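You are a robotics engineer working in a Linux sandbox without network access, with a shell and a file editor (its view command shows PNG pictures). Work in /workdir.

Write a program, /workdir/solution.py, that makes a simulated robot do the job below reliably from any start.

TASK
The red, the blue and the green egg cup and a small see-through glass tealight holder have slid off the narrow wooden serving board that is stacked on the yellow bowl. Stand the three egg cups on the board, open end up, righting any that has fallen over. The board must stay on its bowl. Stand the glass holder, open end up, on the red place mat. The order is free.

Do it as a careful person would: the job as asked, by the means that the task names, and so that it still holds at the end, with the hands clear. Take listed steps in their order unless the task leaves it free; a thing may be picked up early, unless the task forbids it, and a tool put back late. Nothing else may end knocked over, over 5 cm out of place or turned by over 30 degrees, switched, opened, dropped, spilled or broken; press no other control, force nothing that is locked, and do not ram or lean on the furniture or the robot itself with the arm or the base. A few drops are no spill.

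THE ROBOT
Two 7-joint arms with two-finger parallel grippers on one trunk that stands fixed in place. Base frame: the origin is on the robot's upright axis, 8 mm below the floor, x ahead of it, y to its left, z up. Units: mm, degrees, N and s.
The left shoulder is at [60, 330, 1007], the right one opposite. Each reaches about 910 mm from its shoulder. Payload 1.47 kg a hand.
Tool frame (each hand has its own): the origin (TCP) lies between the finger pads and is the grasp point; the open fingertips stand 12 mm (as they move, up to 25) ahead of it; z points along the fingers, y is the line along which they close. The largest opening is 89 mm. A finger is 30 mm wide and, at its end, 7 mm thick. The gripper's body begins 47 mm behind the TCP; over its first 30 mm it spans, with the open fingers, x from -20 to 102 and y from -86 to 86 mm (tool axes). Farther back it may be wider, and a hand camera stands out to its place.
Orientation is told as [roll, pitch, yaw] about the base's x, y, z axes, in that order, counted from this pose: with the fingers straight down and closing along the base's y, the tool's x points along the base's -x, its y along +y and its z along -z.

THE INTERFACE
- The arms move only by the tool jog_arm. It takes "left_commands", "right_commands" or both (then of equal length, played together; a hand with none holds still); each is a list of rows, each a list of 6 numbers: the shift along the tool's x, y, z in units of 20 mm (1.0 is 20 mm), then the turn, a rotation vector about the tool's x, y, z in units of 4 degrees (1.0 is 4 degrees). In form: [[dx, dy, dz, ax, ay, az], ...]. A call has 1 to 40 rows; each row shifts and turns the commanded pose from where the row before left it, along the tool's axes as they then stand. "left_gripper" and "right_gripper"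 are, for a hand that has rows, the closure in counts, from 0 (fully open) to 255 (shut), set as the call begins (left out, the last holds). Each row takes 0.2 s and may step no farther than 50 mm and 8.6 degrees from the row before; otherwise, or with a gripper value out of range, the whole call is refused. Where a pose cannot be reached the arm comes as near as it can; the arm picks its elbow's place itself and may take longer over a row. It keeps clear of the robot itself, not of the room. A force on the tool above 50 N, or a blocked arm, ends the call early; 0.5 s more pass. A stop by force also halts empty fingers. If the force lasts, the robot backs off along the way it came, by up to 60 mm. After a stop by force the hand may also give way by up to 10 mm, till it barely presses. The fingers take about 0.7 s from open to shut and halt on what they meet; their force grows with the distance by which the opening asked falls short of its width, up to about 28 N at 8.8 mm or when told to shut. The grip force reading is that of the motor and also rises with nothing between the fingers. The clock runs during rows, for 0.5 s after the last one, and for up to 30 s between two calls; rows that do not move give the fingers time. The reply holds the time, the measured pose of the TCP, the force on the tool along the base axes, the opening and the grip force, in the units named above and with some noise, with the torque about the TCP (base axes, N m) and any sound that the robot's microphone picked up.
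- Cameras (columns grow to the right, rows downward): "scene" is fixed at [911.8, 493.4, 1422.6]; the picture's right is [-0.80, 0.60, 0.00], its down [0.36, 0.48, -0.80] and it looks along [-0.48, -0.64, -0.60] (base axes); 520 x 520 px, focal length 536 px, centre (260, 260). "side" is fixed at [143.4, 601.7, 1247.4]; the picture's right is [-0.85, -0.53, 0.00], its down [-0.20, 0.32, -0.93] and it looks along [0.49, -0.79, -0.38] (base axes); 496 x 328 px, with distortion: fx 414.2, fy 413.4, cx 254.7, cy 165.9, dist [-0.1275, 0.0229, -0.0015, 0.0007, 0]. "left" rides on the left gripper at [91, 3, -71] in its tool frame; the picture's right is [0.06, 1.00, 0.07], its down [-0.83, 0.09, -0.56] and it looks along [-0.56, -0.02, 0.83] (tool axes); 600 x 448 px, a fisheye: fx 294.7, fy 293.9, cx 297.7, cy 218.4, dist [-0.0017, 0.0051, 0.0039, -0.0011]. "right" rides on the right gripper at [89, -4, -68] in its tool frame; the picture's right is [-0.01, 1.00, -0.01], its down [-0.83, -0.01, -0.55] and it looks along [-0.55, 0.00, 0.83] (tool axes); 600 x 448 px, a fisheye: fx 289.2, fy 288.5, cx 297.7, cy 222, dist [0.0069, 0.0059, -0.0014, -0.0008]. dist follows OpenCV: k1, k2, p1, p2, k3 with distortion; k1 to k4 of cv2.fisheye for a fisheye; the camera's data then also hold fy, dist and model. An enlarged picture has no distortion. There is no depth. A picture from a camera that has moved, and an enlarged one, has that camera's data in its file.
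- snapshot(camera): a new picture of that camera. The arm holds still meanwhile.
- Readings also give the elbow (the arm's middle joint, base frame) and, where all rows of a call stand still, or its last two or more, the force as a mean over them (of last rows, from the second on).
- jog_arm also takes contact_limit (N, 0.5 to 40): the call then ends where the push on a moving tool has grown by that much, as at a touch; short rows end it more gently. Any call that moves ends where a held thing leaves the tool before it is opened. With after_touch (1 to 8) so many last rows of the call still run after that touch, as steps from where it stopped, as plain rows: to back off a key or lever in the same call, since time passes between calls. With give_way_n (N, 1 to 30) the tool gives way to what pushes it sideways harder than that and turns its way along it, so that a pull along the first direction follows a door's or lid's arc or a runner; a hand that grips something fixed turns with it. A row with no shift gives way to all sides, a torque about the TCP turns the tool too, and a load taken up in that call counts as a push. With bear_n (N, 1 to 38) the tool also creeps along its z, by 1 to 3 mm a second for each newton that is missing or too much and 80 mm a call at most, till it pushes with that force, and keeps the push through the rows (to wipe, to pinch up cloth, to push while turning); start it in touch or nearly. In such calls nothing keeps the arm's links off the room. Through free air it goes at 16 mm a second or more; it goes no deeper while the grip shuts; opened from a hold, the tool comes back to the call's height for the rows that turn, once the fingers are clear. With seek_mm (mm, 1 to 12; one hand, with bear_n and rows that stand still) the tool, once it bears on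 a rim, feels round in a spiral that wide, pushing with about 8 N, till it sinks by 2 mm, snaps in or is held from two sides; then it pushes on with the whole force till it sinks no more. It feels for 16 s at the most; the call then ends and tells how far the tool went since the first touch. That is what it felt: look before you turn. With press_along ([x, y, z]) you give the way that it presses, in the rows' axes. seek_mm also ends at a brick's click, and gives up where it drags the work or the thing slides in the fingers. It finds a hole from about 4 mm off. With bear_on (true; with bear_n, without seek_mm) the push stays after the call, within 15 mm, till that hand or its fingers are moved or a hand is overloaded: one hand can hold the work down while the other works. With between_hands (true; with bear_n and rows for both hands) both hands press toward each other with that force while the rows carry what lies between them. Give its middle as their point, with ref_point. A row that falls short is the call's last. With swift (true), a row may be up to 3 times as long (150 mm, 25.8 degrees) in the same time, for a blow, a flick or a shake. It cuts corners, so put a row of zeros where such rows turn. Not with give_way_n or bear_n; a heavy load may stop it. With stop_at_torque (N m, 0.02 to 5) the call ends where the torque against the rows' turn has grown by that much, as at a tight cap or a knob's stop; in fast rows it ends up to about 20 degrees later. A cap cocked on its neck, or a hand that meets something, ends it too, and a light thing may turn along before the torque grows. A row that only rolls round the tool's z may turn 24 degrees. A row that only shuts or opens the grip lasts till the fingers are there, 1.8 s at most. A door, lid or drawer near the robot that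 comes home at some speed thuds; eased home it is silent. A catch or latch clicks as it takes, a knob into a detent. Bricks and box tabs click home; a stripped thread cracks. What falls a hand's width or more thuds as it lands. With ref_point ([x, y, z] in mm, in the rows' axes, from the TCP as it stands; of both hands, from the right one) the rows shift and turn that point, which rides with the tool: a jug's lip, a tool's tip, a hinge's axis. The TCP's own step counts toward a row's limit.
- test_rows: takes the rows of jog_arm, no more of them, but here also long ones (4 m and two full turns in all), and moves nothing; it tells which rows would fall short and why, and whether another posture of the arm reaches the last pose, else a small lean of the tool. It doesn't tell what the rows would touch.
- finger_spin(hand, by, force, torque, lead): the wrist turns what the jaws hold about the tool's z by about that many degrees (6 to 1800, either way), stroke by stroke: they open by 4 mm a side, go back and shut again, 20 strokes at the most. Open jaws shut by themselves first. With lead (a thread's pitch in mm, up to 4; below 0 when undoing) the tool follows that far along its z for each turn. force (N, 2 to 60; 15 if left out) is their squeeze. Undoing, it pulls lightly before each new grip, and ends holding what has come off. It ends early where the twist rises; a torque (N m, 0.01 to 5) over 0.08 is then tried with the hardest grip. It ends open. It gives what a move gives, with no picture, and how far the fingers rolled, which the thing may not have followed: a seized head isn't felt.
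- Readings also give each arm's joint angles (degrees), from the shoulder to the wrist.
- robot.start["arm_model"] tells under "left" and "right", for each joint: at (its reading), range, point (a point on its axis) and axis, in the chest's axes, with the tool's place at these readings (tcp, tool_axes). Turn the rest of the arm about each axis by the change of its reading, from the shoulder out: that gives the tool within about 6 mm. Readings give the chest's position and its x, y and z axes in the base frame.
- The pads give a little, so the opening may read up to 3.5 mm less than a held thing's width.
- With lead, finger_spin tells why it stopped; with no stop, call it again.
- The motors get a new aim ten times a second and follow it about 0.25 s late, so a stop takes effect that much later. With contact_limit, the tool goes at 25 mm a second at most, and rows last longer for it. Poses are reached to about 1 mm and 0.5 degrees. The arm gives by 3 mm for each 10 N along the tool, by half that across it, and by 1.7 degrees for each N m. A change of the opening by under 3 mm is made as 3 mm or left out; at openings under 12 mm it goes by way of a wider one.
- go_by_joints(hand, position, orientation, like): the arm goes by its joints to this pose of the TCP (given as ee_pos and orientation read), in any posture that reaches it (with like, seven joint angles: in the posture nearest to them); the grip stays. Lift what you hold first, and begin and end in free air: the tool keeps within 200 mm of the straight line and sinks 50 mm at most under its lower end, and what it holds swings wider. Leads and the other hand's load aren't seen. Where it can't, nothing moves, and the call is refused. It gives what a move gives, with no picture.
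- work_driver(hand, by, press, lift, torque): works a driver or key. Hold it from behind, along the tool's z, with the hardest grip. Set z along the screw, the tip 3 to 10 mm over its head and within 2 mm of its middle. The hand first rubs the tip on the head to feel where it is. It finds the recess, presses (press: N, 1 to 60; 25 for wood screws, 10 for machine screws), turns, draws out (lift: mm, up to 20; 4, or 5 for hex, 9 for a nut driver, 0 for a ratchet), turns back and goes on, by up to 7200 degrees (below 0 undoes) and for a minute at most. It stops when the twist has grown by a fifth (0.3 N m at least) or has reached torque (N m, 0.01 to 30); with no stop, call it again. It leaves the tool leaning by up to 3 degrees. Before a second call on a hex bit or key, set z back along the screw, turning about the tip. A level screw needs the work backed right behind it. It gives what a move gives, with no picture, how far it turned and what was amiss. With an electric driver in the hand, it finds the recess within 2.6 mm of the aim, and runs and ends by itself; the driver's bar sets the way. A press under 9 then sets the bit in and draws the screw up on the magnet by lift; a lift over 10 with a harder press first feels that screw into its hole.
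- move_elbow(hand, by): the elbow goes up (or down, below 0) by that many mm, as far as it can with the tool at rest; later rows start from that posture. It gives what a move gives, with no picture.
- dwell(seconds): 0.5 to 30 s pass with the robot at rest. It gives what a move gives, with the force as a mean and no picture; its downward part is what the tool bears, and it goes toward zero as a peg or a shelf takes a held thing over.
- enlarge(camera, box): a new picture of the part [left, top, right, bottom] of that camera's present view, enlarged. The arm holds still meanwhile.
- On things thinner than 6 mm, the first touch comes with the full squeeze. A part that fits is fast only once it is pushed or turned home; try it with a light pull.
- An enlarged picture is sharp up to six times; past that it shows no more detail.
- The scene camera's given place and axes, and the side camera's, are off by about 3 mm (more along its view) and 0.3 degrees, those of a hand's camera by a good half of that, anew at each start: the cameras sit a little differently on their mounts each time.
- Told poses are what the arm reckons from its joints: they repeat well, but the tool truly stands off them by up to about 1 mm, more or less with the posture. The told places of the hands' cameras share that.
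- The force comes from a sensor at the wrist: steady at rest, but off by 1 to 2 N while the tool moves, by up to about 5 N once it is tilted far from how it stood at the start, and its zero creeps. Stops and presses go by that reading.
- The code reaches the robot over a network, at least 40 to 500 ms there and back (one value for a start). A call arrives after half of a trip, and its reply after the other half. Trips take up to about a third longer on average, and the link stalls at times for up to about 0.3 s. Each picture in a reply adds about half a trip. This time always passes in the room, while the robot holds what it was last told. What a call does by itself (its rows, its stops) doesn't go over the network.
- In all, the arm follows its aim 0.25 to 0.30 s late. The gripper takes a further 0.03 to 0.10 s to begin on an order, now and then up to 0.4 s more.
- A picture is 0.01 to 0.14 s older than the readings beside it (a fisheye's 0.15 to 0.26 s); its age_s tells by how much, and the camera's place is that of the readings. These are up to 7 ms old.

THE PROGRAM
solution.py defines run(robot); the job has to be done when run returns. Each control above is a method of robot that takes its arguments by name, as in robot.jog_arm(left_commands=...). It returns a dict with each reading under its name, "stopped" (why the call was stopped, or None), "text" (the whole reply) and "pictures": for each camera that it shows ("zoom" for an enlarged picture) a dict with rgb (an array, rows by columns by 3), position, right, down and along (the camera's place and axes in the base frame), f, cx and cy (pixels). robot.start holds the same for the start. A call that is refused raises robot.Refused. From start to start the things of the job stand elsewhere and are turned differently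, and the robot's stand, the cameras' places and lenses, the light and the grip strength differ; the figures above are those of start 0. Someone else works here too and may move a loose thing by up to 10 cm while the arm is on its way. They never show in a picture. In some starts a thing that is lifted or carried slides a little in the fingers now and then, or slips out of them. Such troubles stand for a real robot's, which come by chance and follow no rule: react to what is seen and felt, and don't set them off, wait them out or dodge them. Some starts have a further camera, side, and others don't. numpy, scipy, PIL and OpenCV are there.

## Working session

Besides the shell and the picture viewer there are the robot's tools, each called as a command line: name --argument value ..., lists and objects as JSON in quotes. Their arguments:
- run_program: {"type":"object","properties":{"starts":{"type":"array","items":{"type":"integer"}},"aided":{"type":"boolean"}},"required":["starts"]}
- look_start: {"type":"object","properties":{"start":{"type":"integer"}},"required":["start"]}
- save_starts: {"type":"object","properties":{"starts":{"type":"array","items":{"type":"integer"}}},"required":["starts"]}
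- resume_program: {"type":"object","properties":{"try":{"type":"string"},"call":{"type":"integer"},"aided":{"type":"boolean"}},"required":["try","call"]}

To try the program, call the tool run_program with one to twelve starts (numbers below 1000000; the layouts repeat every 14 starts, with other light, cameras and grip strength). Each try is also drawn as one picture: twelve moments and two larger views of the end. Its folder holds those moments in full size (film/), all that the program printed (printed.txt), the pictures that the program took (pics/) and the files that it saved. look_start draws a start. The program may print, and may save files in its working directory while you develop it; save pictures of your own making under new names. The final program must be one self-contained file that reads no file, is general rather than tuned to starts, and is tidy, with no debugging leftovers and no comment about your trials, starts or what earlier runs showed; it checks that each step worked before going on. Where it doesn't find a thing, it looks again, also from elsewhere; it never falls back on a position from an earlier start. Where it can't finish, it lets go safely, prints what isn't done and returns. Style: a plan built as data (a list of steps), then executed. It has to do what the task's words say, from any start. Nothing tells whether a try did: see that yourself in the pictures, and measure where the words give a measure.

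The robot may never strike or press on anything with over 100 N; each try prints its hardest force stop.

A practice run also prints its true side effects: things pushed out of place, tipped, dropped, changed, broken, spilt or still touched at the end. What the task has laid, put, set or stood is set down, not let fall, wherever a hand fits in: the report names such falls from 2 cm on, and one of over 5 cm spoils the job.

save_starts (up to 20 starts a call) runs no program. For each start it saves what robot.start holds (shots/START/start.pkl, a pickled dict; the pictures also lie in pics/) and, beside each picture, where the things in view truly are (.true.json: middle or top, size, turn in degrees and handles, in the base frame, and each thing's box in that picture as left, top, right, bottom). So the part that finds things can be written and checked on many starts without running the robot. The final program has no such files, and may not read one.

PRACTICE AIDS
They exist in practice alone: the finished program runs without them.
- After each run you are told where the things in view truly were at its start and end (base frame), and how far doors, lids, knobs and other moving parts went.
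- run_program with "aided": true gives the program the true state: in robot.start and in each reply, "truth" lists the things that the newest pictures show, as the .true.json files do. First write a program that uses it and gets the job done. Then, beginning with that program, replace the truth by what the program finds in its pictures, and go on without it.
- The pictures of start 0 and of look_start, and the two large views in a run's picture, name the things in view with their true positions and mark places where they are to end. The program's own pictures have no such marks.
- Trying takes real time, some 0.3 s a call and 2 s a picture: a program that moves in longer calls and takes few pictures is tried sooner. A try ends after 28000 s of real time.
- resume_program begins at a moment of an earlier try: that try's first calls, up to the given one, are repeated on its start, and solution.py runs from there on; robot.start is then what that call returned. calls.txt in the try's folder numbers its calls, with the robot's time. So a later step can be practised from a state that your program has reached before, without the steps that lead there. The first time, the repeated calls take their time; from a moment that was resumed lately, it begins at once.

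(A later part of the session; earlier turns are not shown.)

```bash
cd /workdir && wc -l src/*.py && cat dev/build.sh && cat dev/debug.py && ls
```

```text
  169 src/10_geometry.py
   86 src/20_view.py
  173 src/30_scene.py
  103 src/40_find.py
   82 src/42_table.py
  274 src/44_cups.py
  139 src/50_arm.py
  277 src/60_plan.py
  291 src/70_job.py
 1594 total
#!/bin/sh
cd /workdir && cat src/*.py "$@" | python3 -c "import sys; open('solution.py','w').write(sys.stdin.read().rstrip()+'\n')" && python3 -m py_compile solution.py && rm -rf __pycache__


import pickle as _pk, time as _tm, traceback as _tb
np.set_printoptions(precision=1, suppress=True, linewidth=200, floatmode='fixed')
_LOG=[]; _T={}; _REC=[]
def _log(*a): _LOG.append(' '.join(str(x) for x in a))
class _Spy:
    def __init__(s, r): s.r=r; s.start=r.start; s.Refused=r.Refused; s.n=0; s.t=0
    def __getattr__(s, k):
        def f(**kw):
            out=getattr(s.r,k)(**kw); s.n+=1; s.t=out.get('time',s.t)
            if 'truth' in out and out.get('pictures'): _T['now']=out['truth']
            if k=='test_rows' and 'fall short' in out['text']: _log('   short:',out['text'][:160].replace('\n',' '))
            if k=='jog_arm':
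                h='left' if 'left_commands' in kw else 'right'
                if h+'_gripper' in kw and not np.any(kw[h+'_commands']) and _T['job'].grip and _T['step'][0]=='pick': _log('    gripped',out[h+'_gripper_width'],out[h+'_contact_force'],out[h+'_joint angles'])
                if out['stopped']: _log('   #%d stop:'%s.n,str(out['stopped'])[:90],out[h+'_ee_pos'],out[h+'_contact_force'],out[h+'_gripper_width'])
                if 'short' in out['text'] or 'reach' in out['text']: _log('   #%d'%s.n,[l for l in out['text'].split('\n') if 'short' in l or 'reach' in l],out[h+'_joint angles'])
                for line in out['text'].split('\n'):
                    if 'sound' in line.lower() or 'heard' in line.lower(): _log('   #%d'%s.n,line[:150])
            return out
        return f
def _true(th):
    c=[t for t in _T.get('now',[]) if t['name']==('tealight holder' if th.name==GLASS else 'egg cup')]
    if not c: return ''
    t=min(c,key=lambda t:norm(th.centre-t['centre'])); return 'err %s tilt %s'%(th.centre-t['centre'],t.get('tilt'))
def _desc(g):
    R=g.pose.R; return 'p%s h%.0f t%.0f r%.0f w%.0f+%.0f held%s %s'%(g.pose.p,lean_and_heading(R)[1]/DEG,math.atan2(R[2,0],-R[2,2])/DEG,math.asin(R[2,1])/DEG,g.width,g.opening-g.width,g.held.centre,g.held.axis)
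_vinit=View.__init__
def _vi(self,picture,mount,opening):
    _vinit(self,picture,mount,opening); p=dict(picture); p['rgb']=cv2.imencode('.jpg',p['rgb'],[1,97,cv2.IMWRITE_JPEG_SAMPLING_FACTOR,cv2.IMWRITE_JPEG_SAMPLING_FACTOR_444])[1]; j=_T.get('job')
    self.id=len(_REC)
    _REC.append(dict(kind='view',pic=p,mount=tuple(mount),opening=opening,truth=_T.get('now'),step=_T.get('step'),call=_T['spy'].n,
       held=j and j.grip and (j.grip.held.name,j.grip.held.centre,j.grip.held.axis),
       things=j and j.scene and {k:(t.centre,t.axis) for k,t in j.scene.things.items()},
       scene=j and j.scene and (j.scene.table,(j.scene.board.top,j.scene.board.heading,j.scene.board.length,j.scene.board.width),j.scene.bowl.centre)))
View.__init__=_vi
def _wrap(name):
    f=getattr(Job,name)
    def g(self,*a,**k):
        _T['job']=self; t0=_tm.process_time()
        top=name not in ('choose','locate','release','take_stock','look_at_load','check_board')
        if top: _T['step']=(name,)+a; _log('#%d t%.0f'%(_T['spy'].n,_T['spy'].t),name,*a)
        try: r=f(self,*a,**k)
        except Setback as e:
            if top: _log('  SETBACK',e,*((self.arm.pose.p,self.arm.opening,self.arm.reading[self.arm.hand+'_joint angles']) if self.arm else ()))
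            raise
        if name=='choose' and isinstance(r[0],Grip): _log('   ',_desc(r[0]),'gap%.1f'%a[0].hand_gap(r[0].pose,r[0].opening,a[0].name),'top%.0f'%(max(p.p[2] for p in r[1])-self.scene.table),'cpu%.0f'%(_tm.process_time()-t0))
        if name=='locate': _log('    at',r.centre,'tilt%.0f'%(r.tilt/DEG),_true(r))
        if name=='look_at_load' and r.name!=GLASS: _log('    load',r.centre,r.axis,'tilt%.0f'%(r.carried_to(self.arm.pose).tilt/DEG),_true(r.carried_to(self.arm.pose)))
        if name=='release': _log('    release dz %.1f'%(self.arm.pose.p[2]-a[0].pose.p[2]))
        if name=='pick' and self.grip: _log('    opening',self.arm.opening)
        if name=='feel_table': _log('    table %.1f'%self.felt_table,[t['foot_top_z'][0] for t in _T.get('now',[]) if t['name']=='egg cup'][:1])
        if name=='take_stock': _log('    table %.1f board'%self.scene.table,self.scene.board.top,'%.1f'%(self.scene.board.heading/DEG),*['| %s %s %.0f'%(n,t.centre.round().astype(int),t.tilt/DEG) for n,t in self.scene.things.items()],'cpu%.0f'%(_tm.process_time()-t0))
        return r
    setattr(Job,name,g)
for _n in ('survey','search','feel_table','inspect','pick','put','recover','choose','locate','release','take_stock','look_at_load','check_board'):
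    if hasattr(Job,_n): _wrap(_n)
_run=run
def run(robot):
    _T['spy']=_Spy(robot)
    try: _run(_T['spy'])
    except Exception: print(_tb.format_exc()[-700:]); _log(_tb.format_exc())
    _log('end #%d t%.0f cpu%.0f'%(_T['spy'].n,_T['spy'].t,_tm.process_time()))
    open('log.txt','w').write('\n'.join(_LOG)+'\n'); _pk.dump(_REC,open('rec.pkl','wb'))
dev
pics
runs
shots
solution.py
src
start0
view
```

```bash
cd /workdir && cat src/70_job.py
```

```text
# ---------------------------------------------------------------- the job

Step = namedtuple("Step", "action things", defaults=[()])

# Where the left camera stands and looks in a survey; the right one mirrors it. The arm rests at the last.
LOOKOUTS = np.array([((480, 170, 1190), (520, 150, 750)), ((740, 140, 1180), (680, 120, 750)),
                     ((760, 440, 1180), (660, 330, 750)), ((480, 540, 1180), (520, 400, 750))], float)
SQUEEZE = 14.0
MAX_ROUNDS = 40
MAX_ATTEMPTS = 10
MAX_CHOICES = 25


def way_from(pose, offsets):
    return [pose.shifted(offset) for offset in offsets]


class Job:
    """The robot, what it knows of the table, and the actions that plans are made of."""

    def __init__(self, robot):
        self.arms = [Arm(robot, hand) for hand in HANDS]
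        self.arm = None           # the arm that is away from its rest
        self.way_out = []         # waypoints that lead its hand out of a tight place
        self.grip = None          # how it holds its load
        self.scene = None
        self.felt_table = None
        self.views = []           # from the last survey
        self.close_ups = []       # of the thing that was inspected last
        self.in_doubt = True      # whether things may lie otherwise than the scene says
        self.handled = False      # whether anything was touched since the last survey
        self.attempts = Counter()

    def plan(self):
        """The steps from here to the end of the job, as far as the scene is known."""
        if self.in_doubt:
            return [Step(self.survey)]
        if self.felt_table is None and self.attempts["table"] < 3:
            return [Step(self.feel_table)]
        names = [name for name in self.left_to_do() if self.attempts[name] < MAX_ATTEMPTS]
        found = sorted((name for name in names if name in self.scene.things), key=self.turn_of)
        if found:
            return [Step(action, (name,)) for name in found for action in (self.inspect, self.pick, self.put)]
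        if self.handled:
            return [Step(self.survey)]
        return [Step(self.search, (name,)) for name in names[:1]]

    def recovery(self):
        """The steps that free the hand after a setback; each is tried whether or not the last one worked."""
        self.in_doubt = True
        return [Step(self.put_aside), Step(self.let_go), Step(self.back_out)]

    def left_to_do(self):
        return [name for name in (GLASS, *CUPS) if self.scene is None or not self.scene.in_place(name)]

    def turn_of(self, name):
        """The glass comes first, then cups that lean on others, then those that are easiest to take."""
        if name == GLASS:
            return -math.inf
        cup = self.scene.things[name]
        planner = Planner(self.scene, self.arms_by_reach(cup.centre)[0], name)
        return next(planner.grasps(cup), (math.inf,))[0] - 50 * (22 * DEG < cup.tilt < 70 * DEG)

    # ---- moving about

    def rest(self):
        """Bring the working arm back to its rest, high over its side of the table."""
        arm = self.arm
        if self.grip is not None:
            raise Setback(f"the {arm.hand} hand is not free")
        if arm is not None:
            end = arm.aim(*LOOKOUTS[-1] * (1, arm.side, 1))
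            above = arm.pose.shifted(UP * max(end.p[2] - arm.pose.p[2], 0))
            arm.move(Planner(self.scene, arm).route(arm.pose, end, arm.opening) or [above, end])
            self.arm = None

    def arms_by_reach(self, place):
        return sorted(self.arms, key=lambda arm: norm(arm.shoulder - place))

    def call_on(self, place, second_choice=False):
        """Make the arm that is nearer to this place the working one."""
        arm = self.arms_by_reach(place)[second_choice]
        if arm is not self.arm:
            self.rest()
        self.arm = arm
        return arm

    def choose(self, planner, options, poses_of, opening, held=None):
        """The first option whose poses the arm can get to and go through, and the route there."""
        for _, option in itertools.islice(options, MAX_CHOICES):
            poses = poses_of(option)
            route = planner.route(self.arm.pose, poses[0], opening(option), held)
            if route and self.arm.can_follow(route + poses[1:]):
                return option, route
        raise Setback(f"the {self.arm.hand} arm finds no clear way")

    def back_out(self):
        if self.way_out:
            self.arm.move(self.way_out, 8.0)
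            self.way_out = []

    # ---- looking

    def survey(self):
        """Look over the whole table with both hands' cameras."""
        self.rest()
        self.views = []
        for arm in reversed(self.arms):
            arm.unwind()
            for lookout in LOOKOUTS * (1, arm.side, 1):
                arm.move([arm.aim(*lookout)], opening=FULL_OPENING)
                self.views.append(arm.snapshot())
        self.take_stock(self.views)

    def take_stock(self, views):
        scene = read_scene(views, self.felt_table)
        if scene is None:
            raise Setback("the board on its bowl is not to be seen")
        self.scene, self.in_doubt, self.handled = scene, False, False

    def visit(self, thing, earlier):
        """Bring the camera to where it sees the thing from a new side."""
        planner = Planner(self.scene, self.arm, thing.name)
        _, route = self.choose(planner, planner.viewpoints(thing, earlier), lambda pose: [pose], lambda _: FULL_OPENING)
        self.arm.move(route, opening=FULL_OPENING)

    def search(self, name):
        """Look under the board's ends and round the bowl for a thing that the survey did not show."""
        self.attempts[name] += 3
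        board, views = self.scene.board, []
        for offset in ((-120, 0), (120, 0), (0, 105), (0, -105)):
            hideout = Vessel(name, board.frame.to_base(np.append(offset, 0)), UP, CUP_OUTLINE)
            hideout = hideout.resting_on(self.scene.table)
            self.call_on(hideout.centre)
            for count in (0, 1):
                self.visit(hideout, views[len(views) - count:])
                views.append(self.arm.snapshot())
        self.take_stock(self.views + views)

    def feel_table(self):
        """Touch the bare table with the fingertips to learn its exact height."""
        self.attempts["table"] += 1
        arm = self.call_on(self.arms[0].shoulder, self.attempts["table"] == 3)
        planner = Planner(self.scene, arm)
        poses = [Pose(spot + fingertip(0) * UP, tilted(arm.bearing(spot), 0.0)) for spot in planner.free_spots]
        pose, route = self.choose(planner, enumerate(poses), lambda pose: way_from(pose, (40 * UP, -10 * UP)),
                                  lambda _: FULL_OPENING)
        arm.move(route, opening=0.0)
        arm.move([pose.shifted(16 * UP)], contact_limit=4.0)
        self.way_out = route[-1:]
        arm.sink_to_touch(pose.p[2], pose.p[2] - 12)
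        error = arm.pose.p[2] - pose.p[2]
        self.back_out()
        if abs(error) > 9:
            raise Setback("the touch does not agree with the pictures")
        self.scene = self.scene.raised(error)
        self.felt_table = self.scene.table

    def inspect(self, name):
        """Look at the thing closely from two sides, to see exactly where and how it lies."""
        self.attempts[name] += 1
        scene, thing = self.scene, self.scene.things[name]
        goal = work_grid(scene.table).reshape(-1, 3)[scene.mat.argmax()] if name == GLASS else thing.centre
        self.call_on((thing.centre + goal) / 2, self.attempts[name] in (6, 9))
        self.close_ups = []
        for _ in range(2):
            self.visit(thing, self.close_ups)
            self.close_ups.append(self.arm.zoom(thing.centre))
        self.locate(thing, self.close_ups, any_way_up=True)

    def locate(self, thing, views, any_way_up=False):
        found = refit(self.scene, thing, views, any_way_up)
        if found is None:
            raise Setback(f"the {thing.name} one is not where it was expected")
        self.scene.things[thing.name] = found
        return found

    # ---- handling

    def holds_load(self):
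        return self.grip is not None and self.arm.opening > self.grip.width - SQUEEZE + 4

    def check_load(self):
        if not self.holds_load():
            raise Setback(f"the {self.grip.held.name} one is not in the fingers")

    def pick(self, name):
        """Grip the thing and lift it clear."""
        if self.scene.in_place(name):
            return
        arm, thing = self.arm, self.scene.things[name]
        planner = Planner(self.scene, arm, name)
        grip, route = self.choose(
            planner, planner.grasps(thing),
            lambda g: way_from(g.pose, [*g.empty_way[::-1], 0, *g.laden_way]), lambda g: g.opening)
        arm.move(route, opening=grip.opening)
        last_look = arm.zoom(thing.centre)
        shift = self.locate(thing, self.close_ups + [last_look] * 2).centre - thing.centre
        if norm(shift) > 8:
            raise Setback(f"the {name} one has moved")
        grip = grip._replace(pose=grip.pose.shifted(shift * (1, 1, 0)))
        self.handled, self.way_out = True, way_from(grip.pose, grip.empty_way)
        arm.move(self.way_out[::-1] + [grip.pose], 4.0, contact_limit=4.0)
        self.grip = grip
        arm.set_opening(grip.width - SQUEEZE)
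        self.check_load()
        if arm.opening > grip.width + 6:
            raise Setback(f"the {name} one sits askew in the fingers")
        self.way_out = []
        arm.move(way_from(grip.pose, grip.laden_way), 6.0)
        self.check_load()

    def look_at_load(self):
        """How the load sits in the fingers now. The glass is only felt: its goal leaves room for a slide."""
        self.check_load()
        arm, held = self.arm, self.grip.held
        if held.name != GLASS:
            held = refit_load(self.scene, arm.zoom(arm.pose.to_base(held.centre)), held)
            self.grip = self.grip._replace(held=held)
        return held

    def carry(self, to_goal):
        """Bring the load over a place where it can be set down, aiming anew when it slides on the way."""
        arm, width, held = self.arm, self.grip.width, self.look_at_load()
        planner = Planner(self.scene, arm, held.name)
        for _ in range(4):
            landing, route = self.choose(
                planner, planner.set_downs(held, width, arm.pose, to_goal),
                lambda g: way_from(g.pose, [*g.laden_way, 0, *g.empty_way]), lambda _: width, held)
            arm.move(route, 22.0)
            held = self.look_at_load()
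            if norm(held.centre - landing.held.centre) < 4 and angle_between(held.axis, landing.held.axis) < 9 * DEG:
                break
        return landing

    def put(self, name, to_goal=True):
        """Set the load down: at its goal, or on the table if it has to be gripped anew."""
        if self.grip is None:
            return
        arm, landing = self.arm, self.carry(to_goal)
        arm.snapshot()
        arm.sink_to_touch(landing.pose.p[2], landing.pose.p[2] - 28)
        thing = self.look_at_load().carried_to(arm.pose)
        self.release(landing)
        self.scene.things[name] = thing = settled(thing, self.scene.floor_under(thing))
        self.back_out()
        self.locate(thing, [arm.zoom(thing.centre)])

    def release(self, grip):
        self.way_out = way_from(self.arm.pose, grip.empty_way)
        self.arm.set_opening(max(grip.opening, self.arm.opening + 10))
        self.grip = None

    def put_aside(self):
        if self.holds_load() and not self.way_out:
            self.put(self.grip.held.name, to_goal=False)

    def let_go(self):
        """Open the fingers; a load that is still in the air is first lowered until it touches."""
        if self.holds_load() and not self.way_out:
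            lowest = self.grip.held.carried_to(self.arm.pose).rings()[..., 2].min()
            height = self.arm.pose.p[2] - lowest + self.scene.table
            self.arm.sink_to_touch(height, height - 40)
        if self.grip is not None:
            self.release(self.grip)


def execute(steps):
    """Carry out the steps in order; False if one of them met with a setback."""
    try:
        for step in steps:
            step.action(*step.things)
    except Setback as setback:
        print(f"Setback: {setback}.")
        return False
    return True


def run(robot):
    job = Job(robot)
    for _ in range(MAX_ROUNDS):
        steps = job.plan()
        if not steps:
            break
        if not execute(steps):
            for step in job.recovery():
                execute([step])
    execute([Step(job.rest)])
    for name in job.left_to_do():
        print("Not done:", "the glass holder does not stand on the mat." if name == GLASS
              else f"the {name} egg cup does not stand on the board.")
```

```bash
cd /workdir && cat src/10_geometry.py src/20_view.py src/30_scene.py
```

```text
"""Stand three egg cups on the serving board and the glass holder on the place mat.

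Lengths are in mm and angles in radians, in the robot's base frame, unless a name says otherwise.
"""
import itertools
import math
from collections import Counter, namedtuple
from dataclasses import dataclass, field, replace
from functools import cached_property, lru_cache

import cv2
import numpy as np
from scipy import ndimage, optimize
from scipy.spatial.transform import Rotation

# ---------------------------------------------------------------- geometry

UP = np.array([0.0, 0.0, 1.0])
DEG = math.pi / 180
HANDS = ("left", "right")


class Pose(namedtuple("Pose", "p R")):
    """A tool pose: the place of the TCP and the tool's axes as columns."""

    def shifted(self, offset):
        return Pose(self.p + offset, self.R)

    def to_base(self, points):
        return points @ self.R.T + self.p

    def to_tool(self, points):
        return (points - self.p) @ self.R


def norm(v):
    return np.sqrt(np.square(v).sum(-1))


def unit(v):
    v = np.asarray(v, float)
    return v / (norm(v)[..., None] + 1e-12)


def wrap(angle):
    return (angle + math.pi) % (2 * math.pi) - math.pi


def level(heading):
    """The horizontal unit vector with this heading."""
    return np.array([math.cos(heading), math.sin(heading), 0.0])


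def heading_of(v):
    return math.atan2(v[1], v[0])


def angle_between(a, b):
    return math.acos(np.clip(unit(a) @ unit(b), -1, 1))


def rotation(vector):
    return cv2.Rodrigues(np.asarray(vector, float))[0]


def swing(a, b):
    """The smallest rotation vector that turns direction a into b."""
    axis = np.cross(a, b)
    if norm(axis) < 1e-9:
        axis = np.cross(a, np.roll(a, 1) + (0.3, 0.5, 0.0))
    return unit(axis) * angle_between(a, b)


def tool_axes(lean, heading):
    """Fingers down with the camera toward heading, then leant by a horizontal rotation vector."""
    return rotation(lean) @ rotation(UP * heading) @ np.diag([1.0, -1.0, -1.0])


def lean_and_heading(axes):
    lean = swing(-UP, axes[:, 2])
    return lean, heading_of(rotation(-lean) @ axes[:, 0])


def plane_grid(origin, first, second, rows, columns):
    """A 2-D array of places: origin + row * first + column * second."""
    return origin + rows[:, None, None] * first + columns[None, :, None] * second


def ramp(value, low, high):
    return np.clip((value - low) / (high - low), 0, 1)


def maximise(score, start, steps, effort=400):
    """Climb from start; returns the best parameters and their score."""
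    start, steps = np.asarray(start, float), np.asarray(steps, float)
    simplex = np.vstack([np.zeros(len(start)), np.eye(len(start))])
    best = optimize.minimize(lambda u: -score(start + u * steps), simplex[0], method="Nelder-Mead",
                             options={"initial_simplex": simplex, "xatol": 0.02, "fatol": 1e-4, "maxfev": effort})
    return start + best.x * steps, -best.fun


def circle(radius, height=0.0, count=24):
    t = np.arange(count) * 2 * math.pi / count
    return np.stack([radius * np.cos(t), radius * np.sin(t), np.full(count, height)], 1)


# ---------------------------------------------------------------- the hand's shape

FULL_OPENING = 88.8
PAD_HALF_WIDTH = 15.0
PAD_LENGTH = 39.0
TOOL_LENGTH = 247.0
WRIST_OFFSET = 76.0
WRIST_REACH = 632.0
MAX_SPIN = 140 * DEG


def fingertip(opening):
    """How far the fingertips stand ahead of the TCP; they swing forward as they close."""
    return math.sqrt(55.0 ** 2 - (opening / 2 - 9) ** 2) - 30


def block(xs, ys, zs):
    return np.array(list(itertools.product(xs, ys, zs)), float)


def prism(outline, half_width):
    """Corners, ordered like block's, of a four-sided outline in the tool's x-z plane."""
    a, b, c, d = outline
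    return np.array([(x, y, z) for pair in ((a, b), (d, c))
                     for y in (-half_width, half_width) for x, z in pair], float)


def hand_parts(opening):
    """The hand as six-faced convex parts in the tool frame: (fingers, body)."""
    half, tip = opening / 2, fingertip(opening)
    finger = [block((-PAD_HALF_WIDTH, PAD_HALF_WIDTH), (half, half + 7.5), (tip - PAD_LENGTH, tip)),
              block((-8, 8), (half + 7, half + 13), (tip - PAD_LENGTH, tip - 8))]
    links = [block((-15, 15), (half + 1, half + 18), (tip - 62, tip - PAD_LENGTH)),
             block((-7, 7), (half + 15, half + 33), (tip - 70, tip - 50)),
             block((-7, 7), (half + 25, max(half + 42, 53)), (-88, tip - 62))]
    body = [prism(((-21, -47), (-37, -150), (38, -150), (30, -47)), 52),
            block((-56, -32), (-17, 17), (-119, -82)),
            prism(((73, -77), (87, -101), (113, -86), (99, -63)), 17),
            prism(((33, -117), (38, -127), (84, -97), (78, -88)), 7),
            block((-39, 39), (-42, 48), (-290, -150))]
    mirror = np.array([1, -1, 1])
    return (finger + [part * mirror for part in finger],
            links + [part * mirror for part in links] + body)


def surface_points(corners, spacing):
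    c = corners.reshape(2, 2, 2, 3)
    ticks = [np.linspace(0, 1, int(norm(edge - c[0, 0, 0]) / spacing) + 2)
             for edge in (c[1, 0, 0], c[0, 1, 0], c[0, 0, 1])]
    t = np.array(list(itertools.product(*ticks)))
    t = t[((t == 0) | (t == 1)).any(1)]
    w = np.stack([1 - t, t], 2)
    return np.einsum("ni,nj,nk,ijkd->nd", w[:, 0], w[:, 1], w[:, 2], c)


@lru_cache(maxsize=None)
def hand_points(opening):
    """Points on the hand's surface at a whole-millimetre opening: (fingers, body)."""
    fingers, body = hand_parts(opening)
    return (np.vstack([surface_points(part, 7) for part in fingers]),
            np.vstack([surface_points(part, 12 if part[:, 2].max() > -140 else 25) for part in body]))


# ---------------------------------------------------------------- pictures

LENS_HALF_ANGLE = 58 * DEG


def camera_pose(picture):
    return Pose(np.array(picture["position"], float),
                np.array([picture[k] for k in ("right", "down", "along")], float).T)


class View:
    """A hand camera's picture, with its lens model and the part that the hand itself hides."""

    def __init__(self, picture, mount, opening):
        self.rgb = np.ascontiguousarray(picture["rgb"])
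        self.position, self.axes = camera_pose(picture)
        self.tool = Pose(self.position - self.axes @ mount.R.T @ mount.p, self.axes @ mount.R.T)
        self.focal = np.array([picture["f"], picture.get("fy", picture["f"])], float)
        self.centre = np.array([picture["cx"], picture["cy"]], float) - 0.5
        self.fisheye = np.array(picture["dist"]) if picture.get("model") == "fisheye" else None
        self.shape = self.rgb.shape[:2]
        fingers, body = hand_parts(opening)
        outlines = [self.tool.to_base(surface_points(part, 12)) for part in fingers + body[:7]]
        rim = 2 * int(self.focal[0] * 0.025) + 1
        self.clear = 1 - cv2.dilate(self.cover(outlines), np.ones((rim, rim), np.uint8))
        self.clear[self.rays(self.pixels) @ self.axes[:, 2] < math.cos(LENS_HALF_ANGLE)] = 0

    @property
    def pixels(self):
        return np.dstack(np.meshgrid(np.arange(self.shape[1]), np.arange(self.shape[0])))

    @cached_property
    def logs(self):
        return np.log(cv2.GaussianBlur(self.rgb.astype(np.float32), (0, 0), 0.7) + 8)

    @cached_property
    def dark_lines(self):
        """How much darker than its two sides each pixel of a thin line is."""
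        size = 35 if self.fisheye is None else 7
        disc = cv2.getStructuringElement(cv2.MORPH_ELLIPSE, (size, size))
        depth = cv2.morphologyEx(self.logs[..., :2].mean(2), cv2.MORPH_BLACKHAT, disc)
        return cv2.GaussianBlur(np.tanh(depth / 0.6), (0, 0), (size - 4) / 5)

    def _stretch(self, angle):
        return 1 + sum(k * angle ** (2 * i + 2) for i, k in enumerate(self.fisheye))

    def project(self, points):
        q = (points - self.position) @ self.axes
        if self.fisheye is None:
            scale = 1 / np.maximum(q[..., 2], 1.0)
        else:
            r = np.hypot(q[..., 0], q[..., 1]) + 1e-9
            angle = np.minimum(np.arctan2(r, q[..., 2]), 1.6)
            scale = angle * self._stretch(angle) / r
        return q[..., :2] * scale[..., None] * self.focal + self.centre

    def rays(self, pixels):
        q = (np.asarray(pixels, float) - self.centre) / self.focal
        r = norm(q)[..., None] + 1e-9
        if self.fisheye is None:
            angle = np.arctan(r)
        else:
            angle = r
            for _ in range(4):
                angle = r / self._stretch(angle)
        return np.concatenate([q / r * np.sin(angle), np.cos(angle)], -1) @ self.axes.T

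    def on_plane(self, pixels, height):
        rays = self.rays(pixels)
        return self.position + rays * (height - self.position[2]) / np.minimum(rays[..., 2:], -1e-3)

    def cover(self, bodies):
        """A mask of what these convex bodies, each given by points, cover in the picture."""
        mask = np.zeros(self.shape, np.uint8)
        for points in bodies:
            pixels = np.clip(self.project(points), -8000, 8000) * 16
            cv2.fillConvexPoly(mask, cv2.convexHull(pixels.round().astype(np.int32)), 1, shift=4)
        return mask

    def sample(self, image, points):
        """An image of this view read at a 2-D array of places, and where they are in sight."""
        pixels = self.project(points).astype(np.float32)
        seen = cv2.remap(self.clear, pixels, None, cv2.INTER_NEAREST) > 0
        return cv2.remap(image, pixels, None, cv2.INTER_LINEAR, borderMode=cv2.BORDER_REPLICATE), seen


# ---------------------------------------------------------------- the model of the table

WORK_LOW, WORK_HIGH = np.array([270.0, -810.0]), np.array([1020.0, 810.0])
MAP_CELL = 6.0
CUPS = ("red", "blue", "green")
GLASS = "glass"
BOARD_THICKNESS = 5.6
BOWL_HEIGHT = 81.0
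MAT_THICKNESS = 1.5
CHAIR_BACK = 115.0

# Outlines of the round things, foot first: (radius, height over the middle).
CUP_OUTLINE = np.array([(19.1, -21.1), (8.8, -9.5), (20.9, 7.0), (21.75, 21.1)])
CUP_WALL = 2.5
GLASS_OUTLINE = np.array([(30.0, -29.0), (34.0, -23.0), (34.0, 29.0)])
BOWL_OUTLINE = np.array([(52.0, -40.5), (69.0, -22.0), (78.0, 0.0), (83.0, 30.0), (90.0, 35.0), (90.0, 40.5)])


def work_grid(height, cell=MAP_CELL):
    """Places that cover all that the arms can reach, at one height."""
    xs, ys = (np.arange(low, high, cell) for low, high in zip(WORK_LOW, WORK_HIGH))
    return plane_grid(height * UP, level(0), level(90 * DEG), xs, ys)


def read_map(cells, points, floor=0.0):
    """A map of the work area, flat or solid, read at these points."""
    index = (points - np.append(WORK_LOW, floor))[..., :cells.ndim] / MAP_CELL
    values = ndimage.map_coordinates(cells, index.reshape(-1, cells.ndim).T, order=1, mode="nearest")
    return values.reshape(np.shape(points)[:-1])


@dataclass(frozen=True, eq=False)
class Vessel:
    """A round, open thing; its axis points from its foot to its open end."""
    name: str
    centre: np.ndarray
    axis: np.ndarray
    outline: np.ndarray

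    @property
    def radius(self):
        return self.outline[-1, 0]

    @property
    def half_height(self):
        return self.outline[-1, 1]

    @property
    def tilt(self):
        return angle_between(self.axis, UP)

    @cached_property
    def axes(self):
        """A frame whose third axis is the thing's own."""
        x, y, z = self.axis
        sign = math.copysign(1.0, z)
        k = -1 / (sign + z)
        return np.array([[1 + sign * k * x * x, k * x * y, x], [sign * k * x * y, sign + k * y * y, y],
                         [-sign * x, -y, z]])

    def rings(self, count=16):
        turned = circle(1.0, count=count) @ self.axes.T
        return self.centre + self.outline[:, :1, None] * turned + self.outline[:, 1:, None] * self.axis

    def resting_on(self, height):
        return replace(self, centre=self.centre + UP * (height - self.rings(32)[..., 2].min()))

    def held_at(self, pose):
        """This thing in the tool's frame."""
        return replace(self, centre=pose.to_tool(self.centre), axis=self.axis @ pose.R)

    def carried_to(self, pose):
        """This thing, given in the tool's frame, in the base frame."""
        return replace(self, centre=pose.to_base(self.centre), axis=pose.R @ self.axis)

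    def distance(self, points):
        offset = points - self.centre
        reach = norm(offset)
        distance = reach - norm(self.outline).max()
        near = distance < 25
        if near.any():
            height = offset[near] @ self.axis
            q = np.stack([np.sqrt(np.maximum(reach[near] ** 2 - height ** 2, 0)), height], 1)
            line = np.vstack([self.outline[0] * (0, 1), self.outline, self.outline[-1] * (0, 1)])
            sides, rel = np.diff(line, axis=0), q[:, None] - line[:-1]
            along = np.clip((rel * sides).sum(2) / (sides ** 2).sum(1), 0, 1)
            inside = q[:, 0] < np.interp(height, self.outline[:, 1], self.outline[:, 0], -1, -1)
            distance[near] = norm(rel - along[..., None] * sides).min(1) * np.where(inside, -1, 1)
        return distance


@dataclass(frozen=True, eq=False)
class Board:
    """The serving board; top is the middle of its upper face."""
    top: np.ndarray
    heading: float
    length: float
    width: float

    @cached_property
    def frame(self):
        return Pose(self.top, rotation(UP * self.heading))

    @property
    def corners(self):
        return self.frame.to_base(block((-0.5, 0.5), (-0.5, 0.5), (0,)) * (self.length, self.width, 0))

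    def margin(self, points):
        """How far inside the board's outline these points lie, seen from above."""
        return (np.array([self.length, self.width]) / 2 - abs(self.frame.to_tool(points)[..., :2])).min(-1)

    def distance(self, points):
        size = np.array([self.length, self.width, BOARD_THICKNESS])
        out = abs(self.frame.to_tool(points) + UP * BOARD_THICKNESS / 2) - size / 2
        return norm(np.maximum(out, 0)) + np.minimum(out.max(-1), 0)


@dataclass
class Scene:
    """What is known of the table. The maps hold how far inside the mat and the table top a place
    lies, and how tall the other things stand there."""
    table: float
    board: Board
    bowl: Vessel
    mat: np.ndarray
    top: np.ndarray
    clutter: np.ndarray
    things: dict = field(default_factory=dict)

    @cached_property
    def clutter_distance(self):
        solid = np.arange(0, 330, MAP_CELL) < self.clutter[..., None]
        solid[0, 0, 0] = True
        return np.float32(ndimage.distance_transform_edt(~solid) * MAP_CELL - MAP_CELL / 2)

    def raised(self, by):
        def lifted(thing):
            return replace(thing, centre=thing.centre + by * UP)

        return replace(self, table=self.table + by, board=replace(self.board, top=self.board.top + by * UP),
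                       bowl=lifted(self.bowl), things={name: lifted(t) for name, t in self.things.items()})

    def distance(self, points, ignore=None):
        """The distance from each point to the nearest thing on the table."""
        solids = [self.board, self.bowl] + [t for t in self.things.values() if t.name != ignore]
        return np.min([read_map(self.clutter_distance, points, self.table)]
                      + [solid.distance(points) for solid in solids], 0)

    def hidden(self, points, eye):
        """Whether the board or the bowl stands between these points and the eye."""
        rays = points[..., None, :] + unit(eye - points)[..., None, :] * np.arange(20, 200, 5)[:, None]
        return (np.minimum(self.board.distance(rays), self.bowl.distance(rays)) < 3).any(-1)

    def over_board(self, thing):
        return thing.centre[2] > self.board.top[2] and self.board.margin(thing.centre) > 0

    def floor_under(self, thing):
        """The height of the flat face that the thing rests on, or None if it is caught in the bowl."""
        if self.over_board(thing):
            return self.board.top[2]
        if norm((thing.centre - self.bowl.centre)[:2]) < self.bowl.radius - 12:
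            return None
        return self.table + (MAT_THICKNESS if read_map(self.mat, thing.centre) > 0 else 0.0)

    def in_place(self, name):
        thing = self.things.get(name)
        if thing is None or thing.tilt > 12 * DEG:
            return False
        if name == GLASS:
            return read_map(self.mat, thing.centre) > thing.radius + 15
        return self.over_board(thing) and self.board.margin(thing.centre) > thing.radius
```

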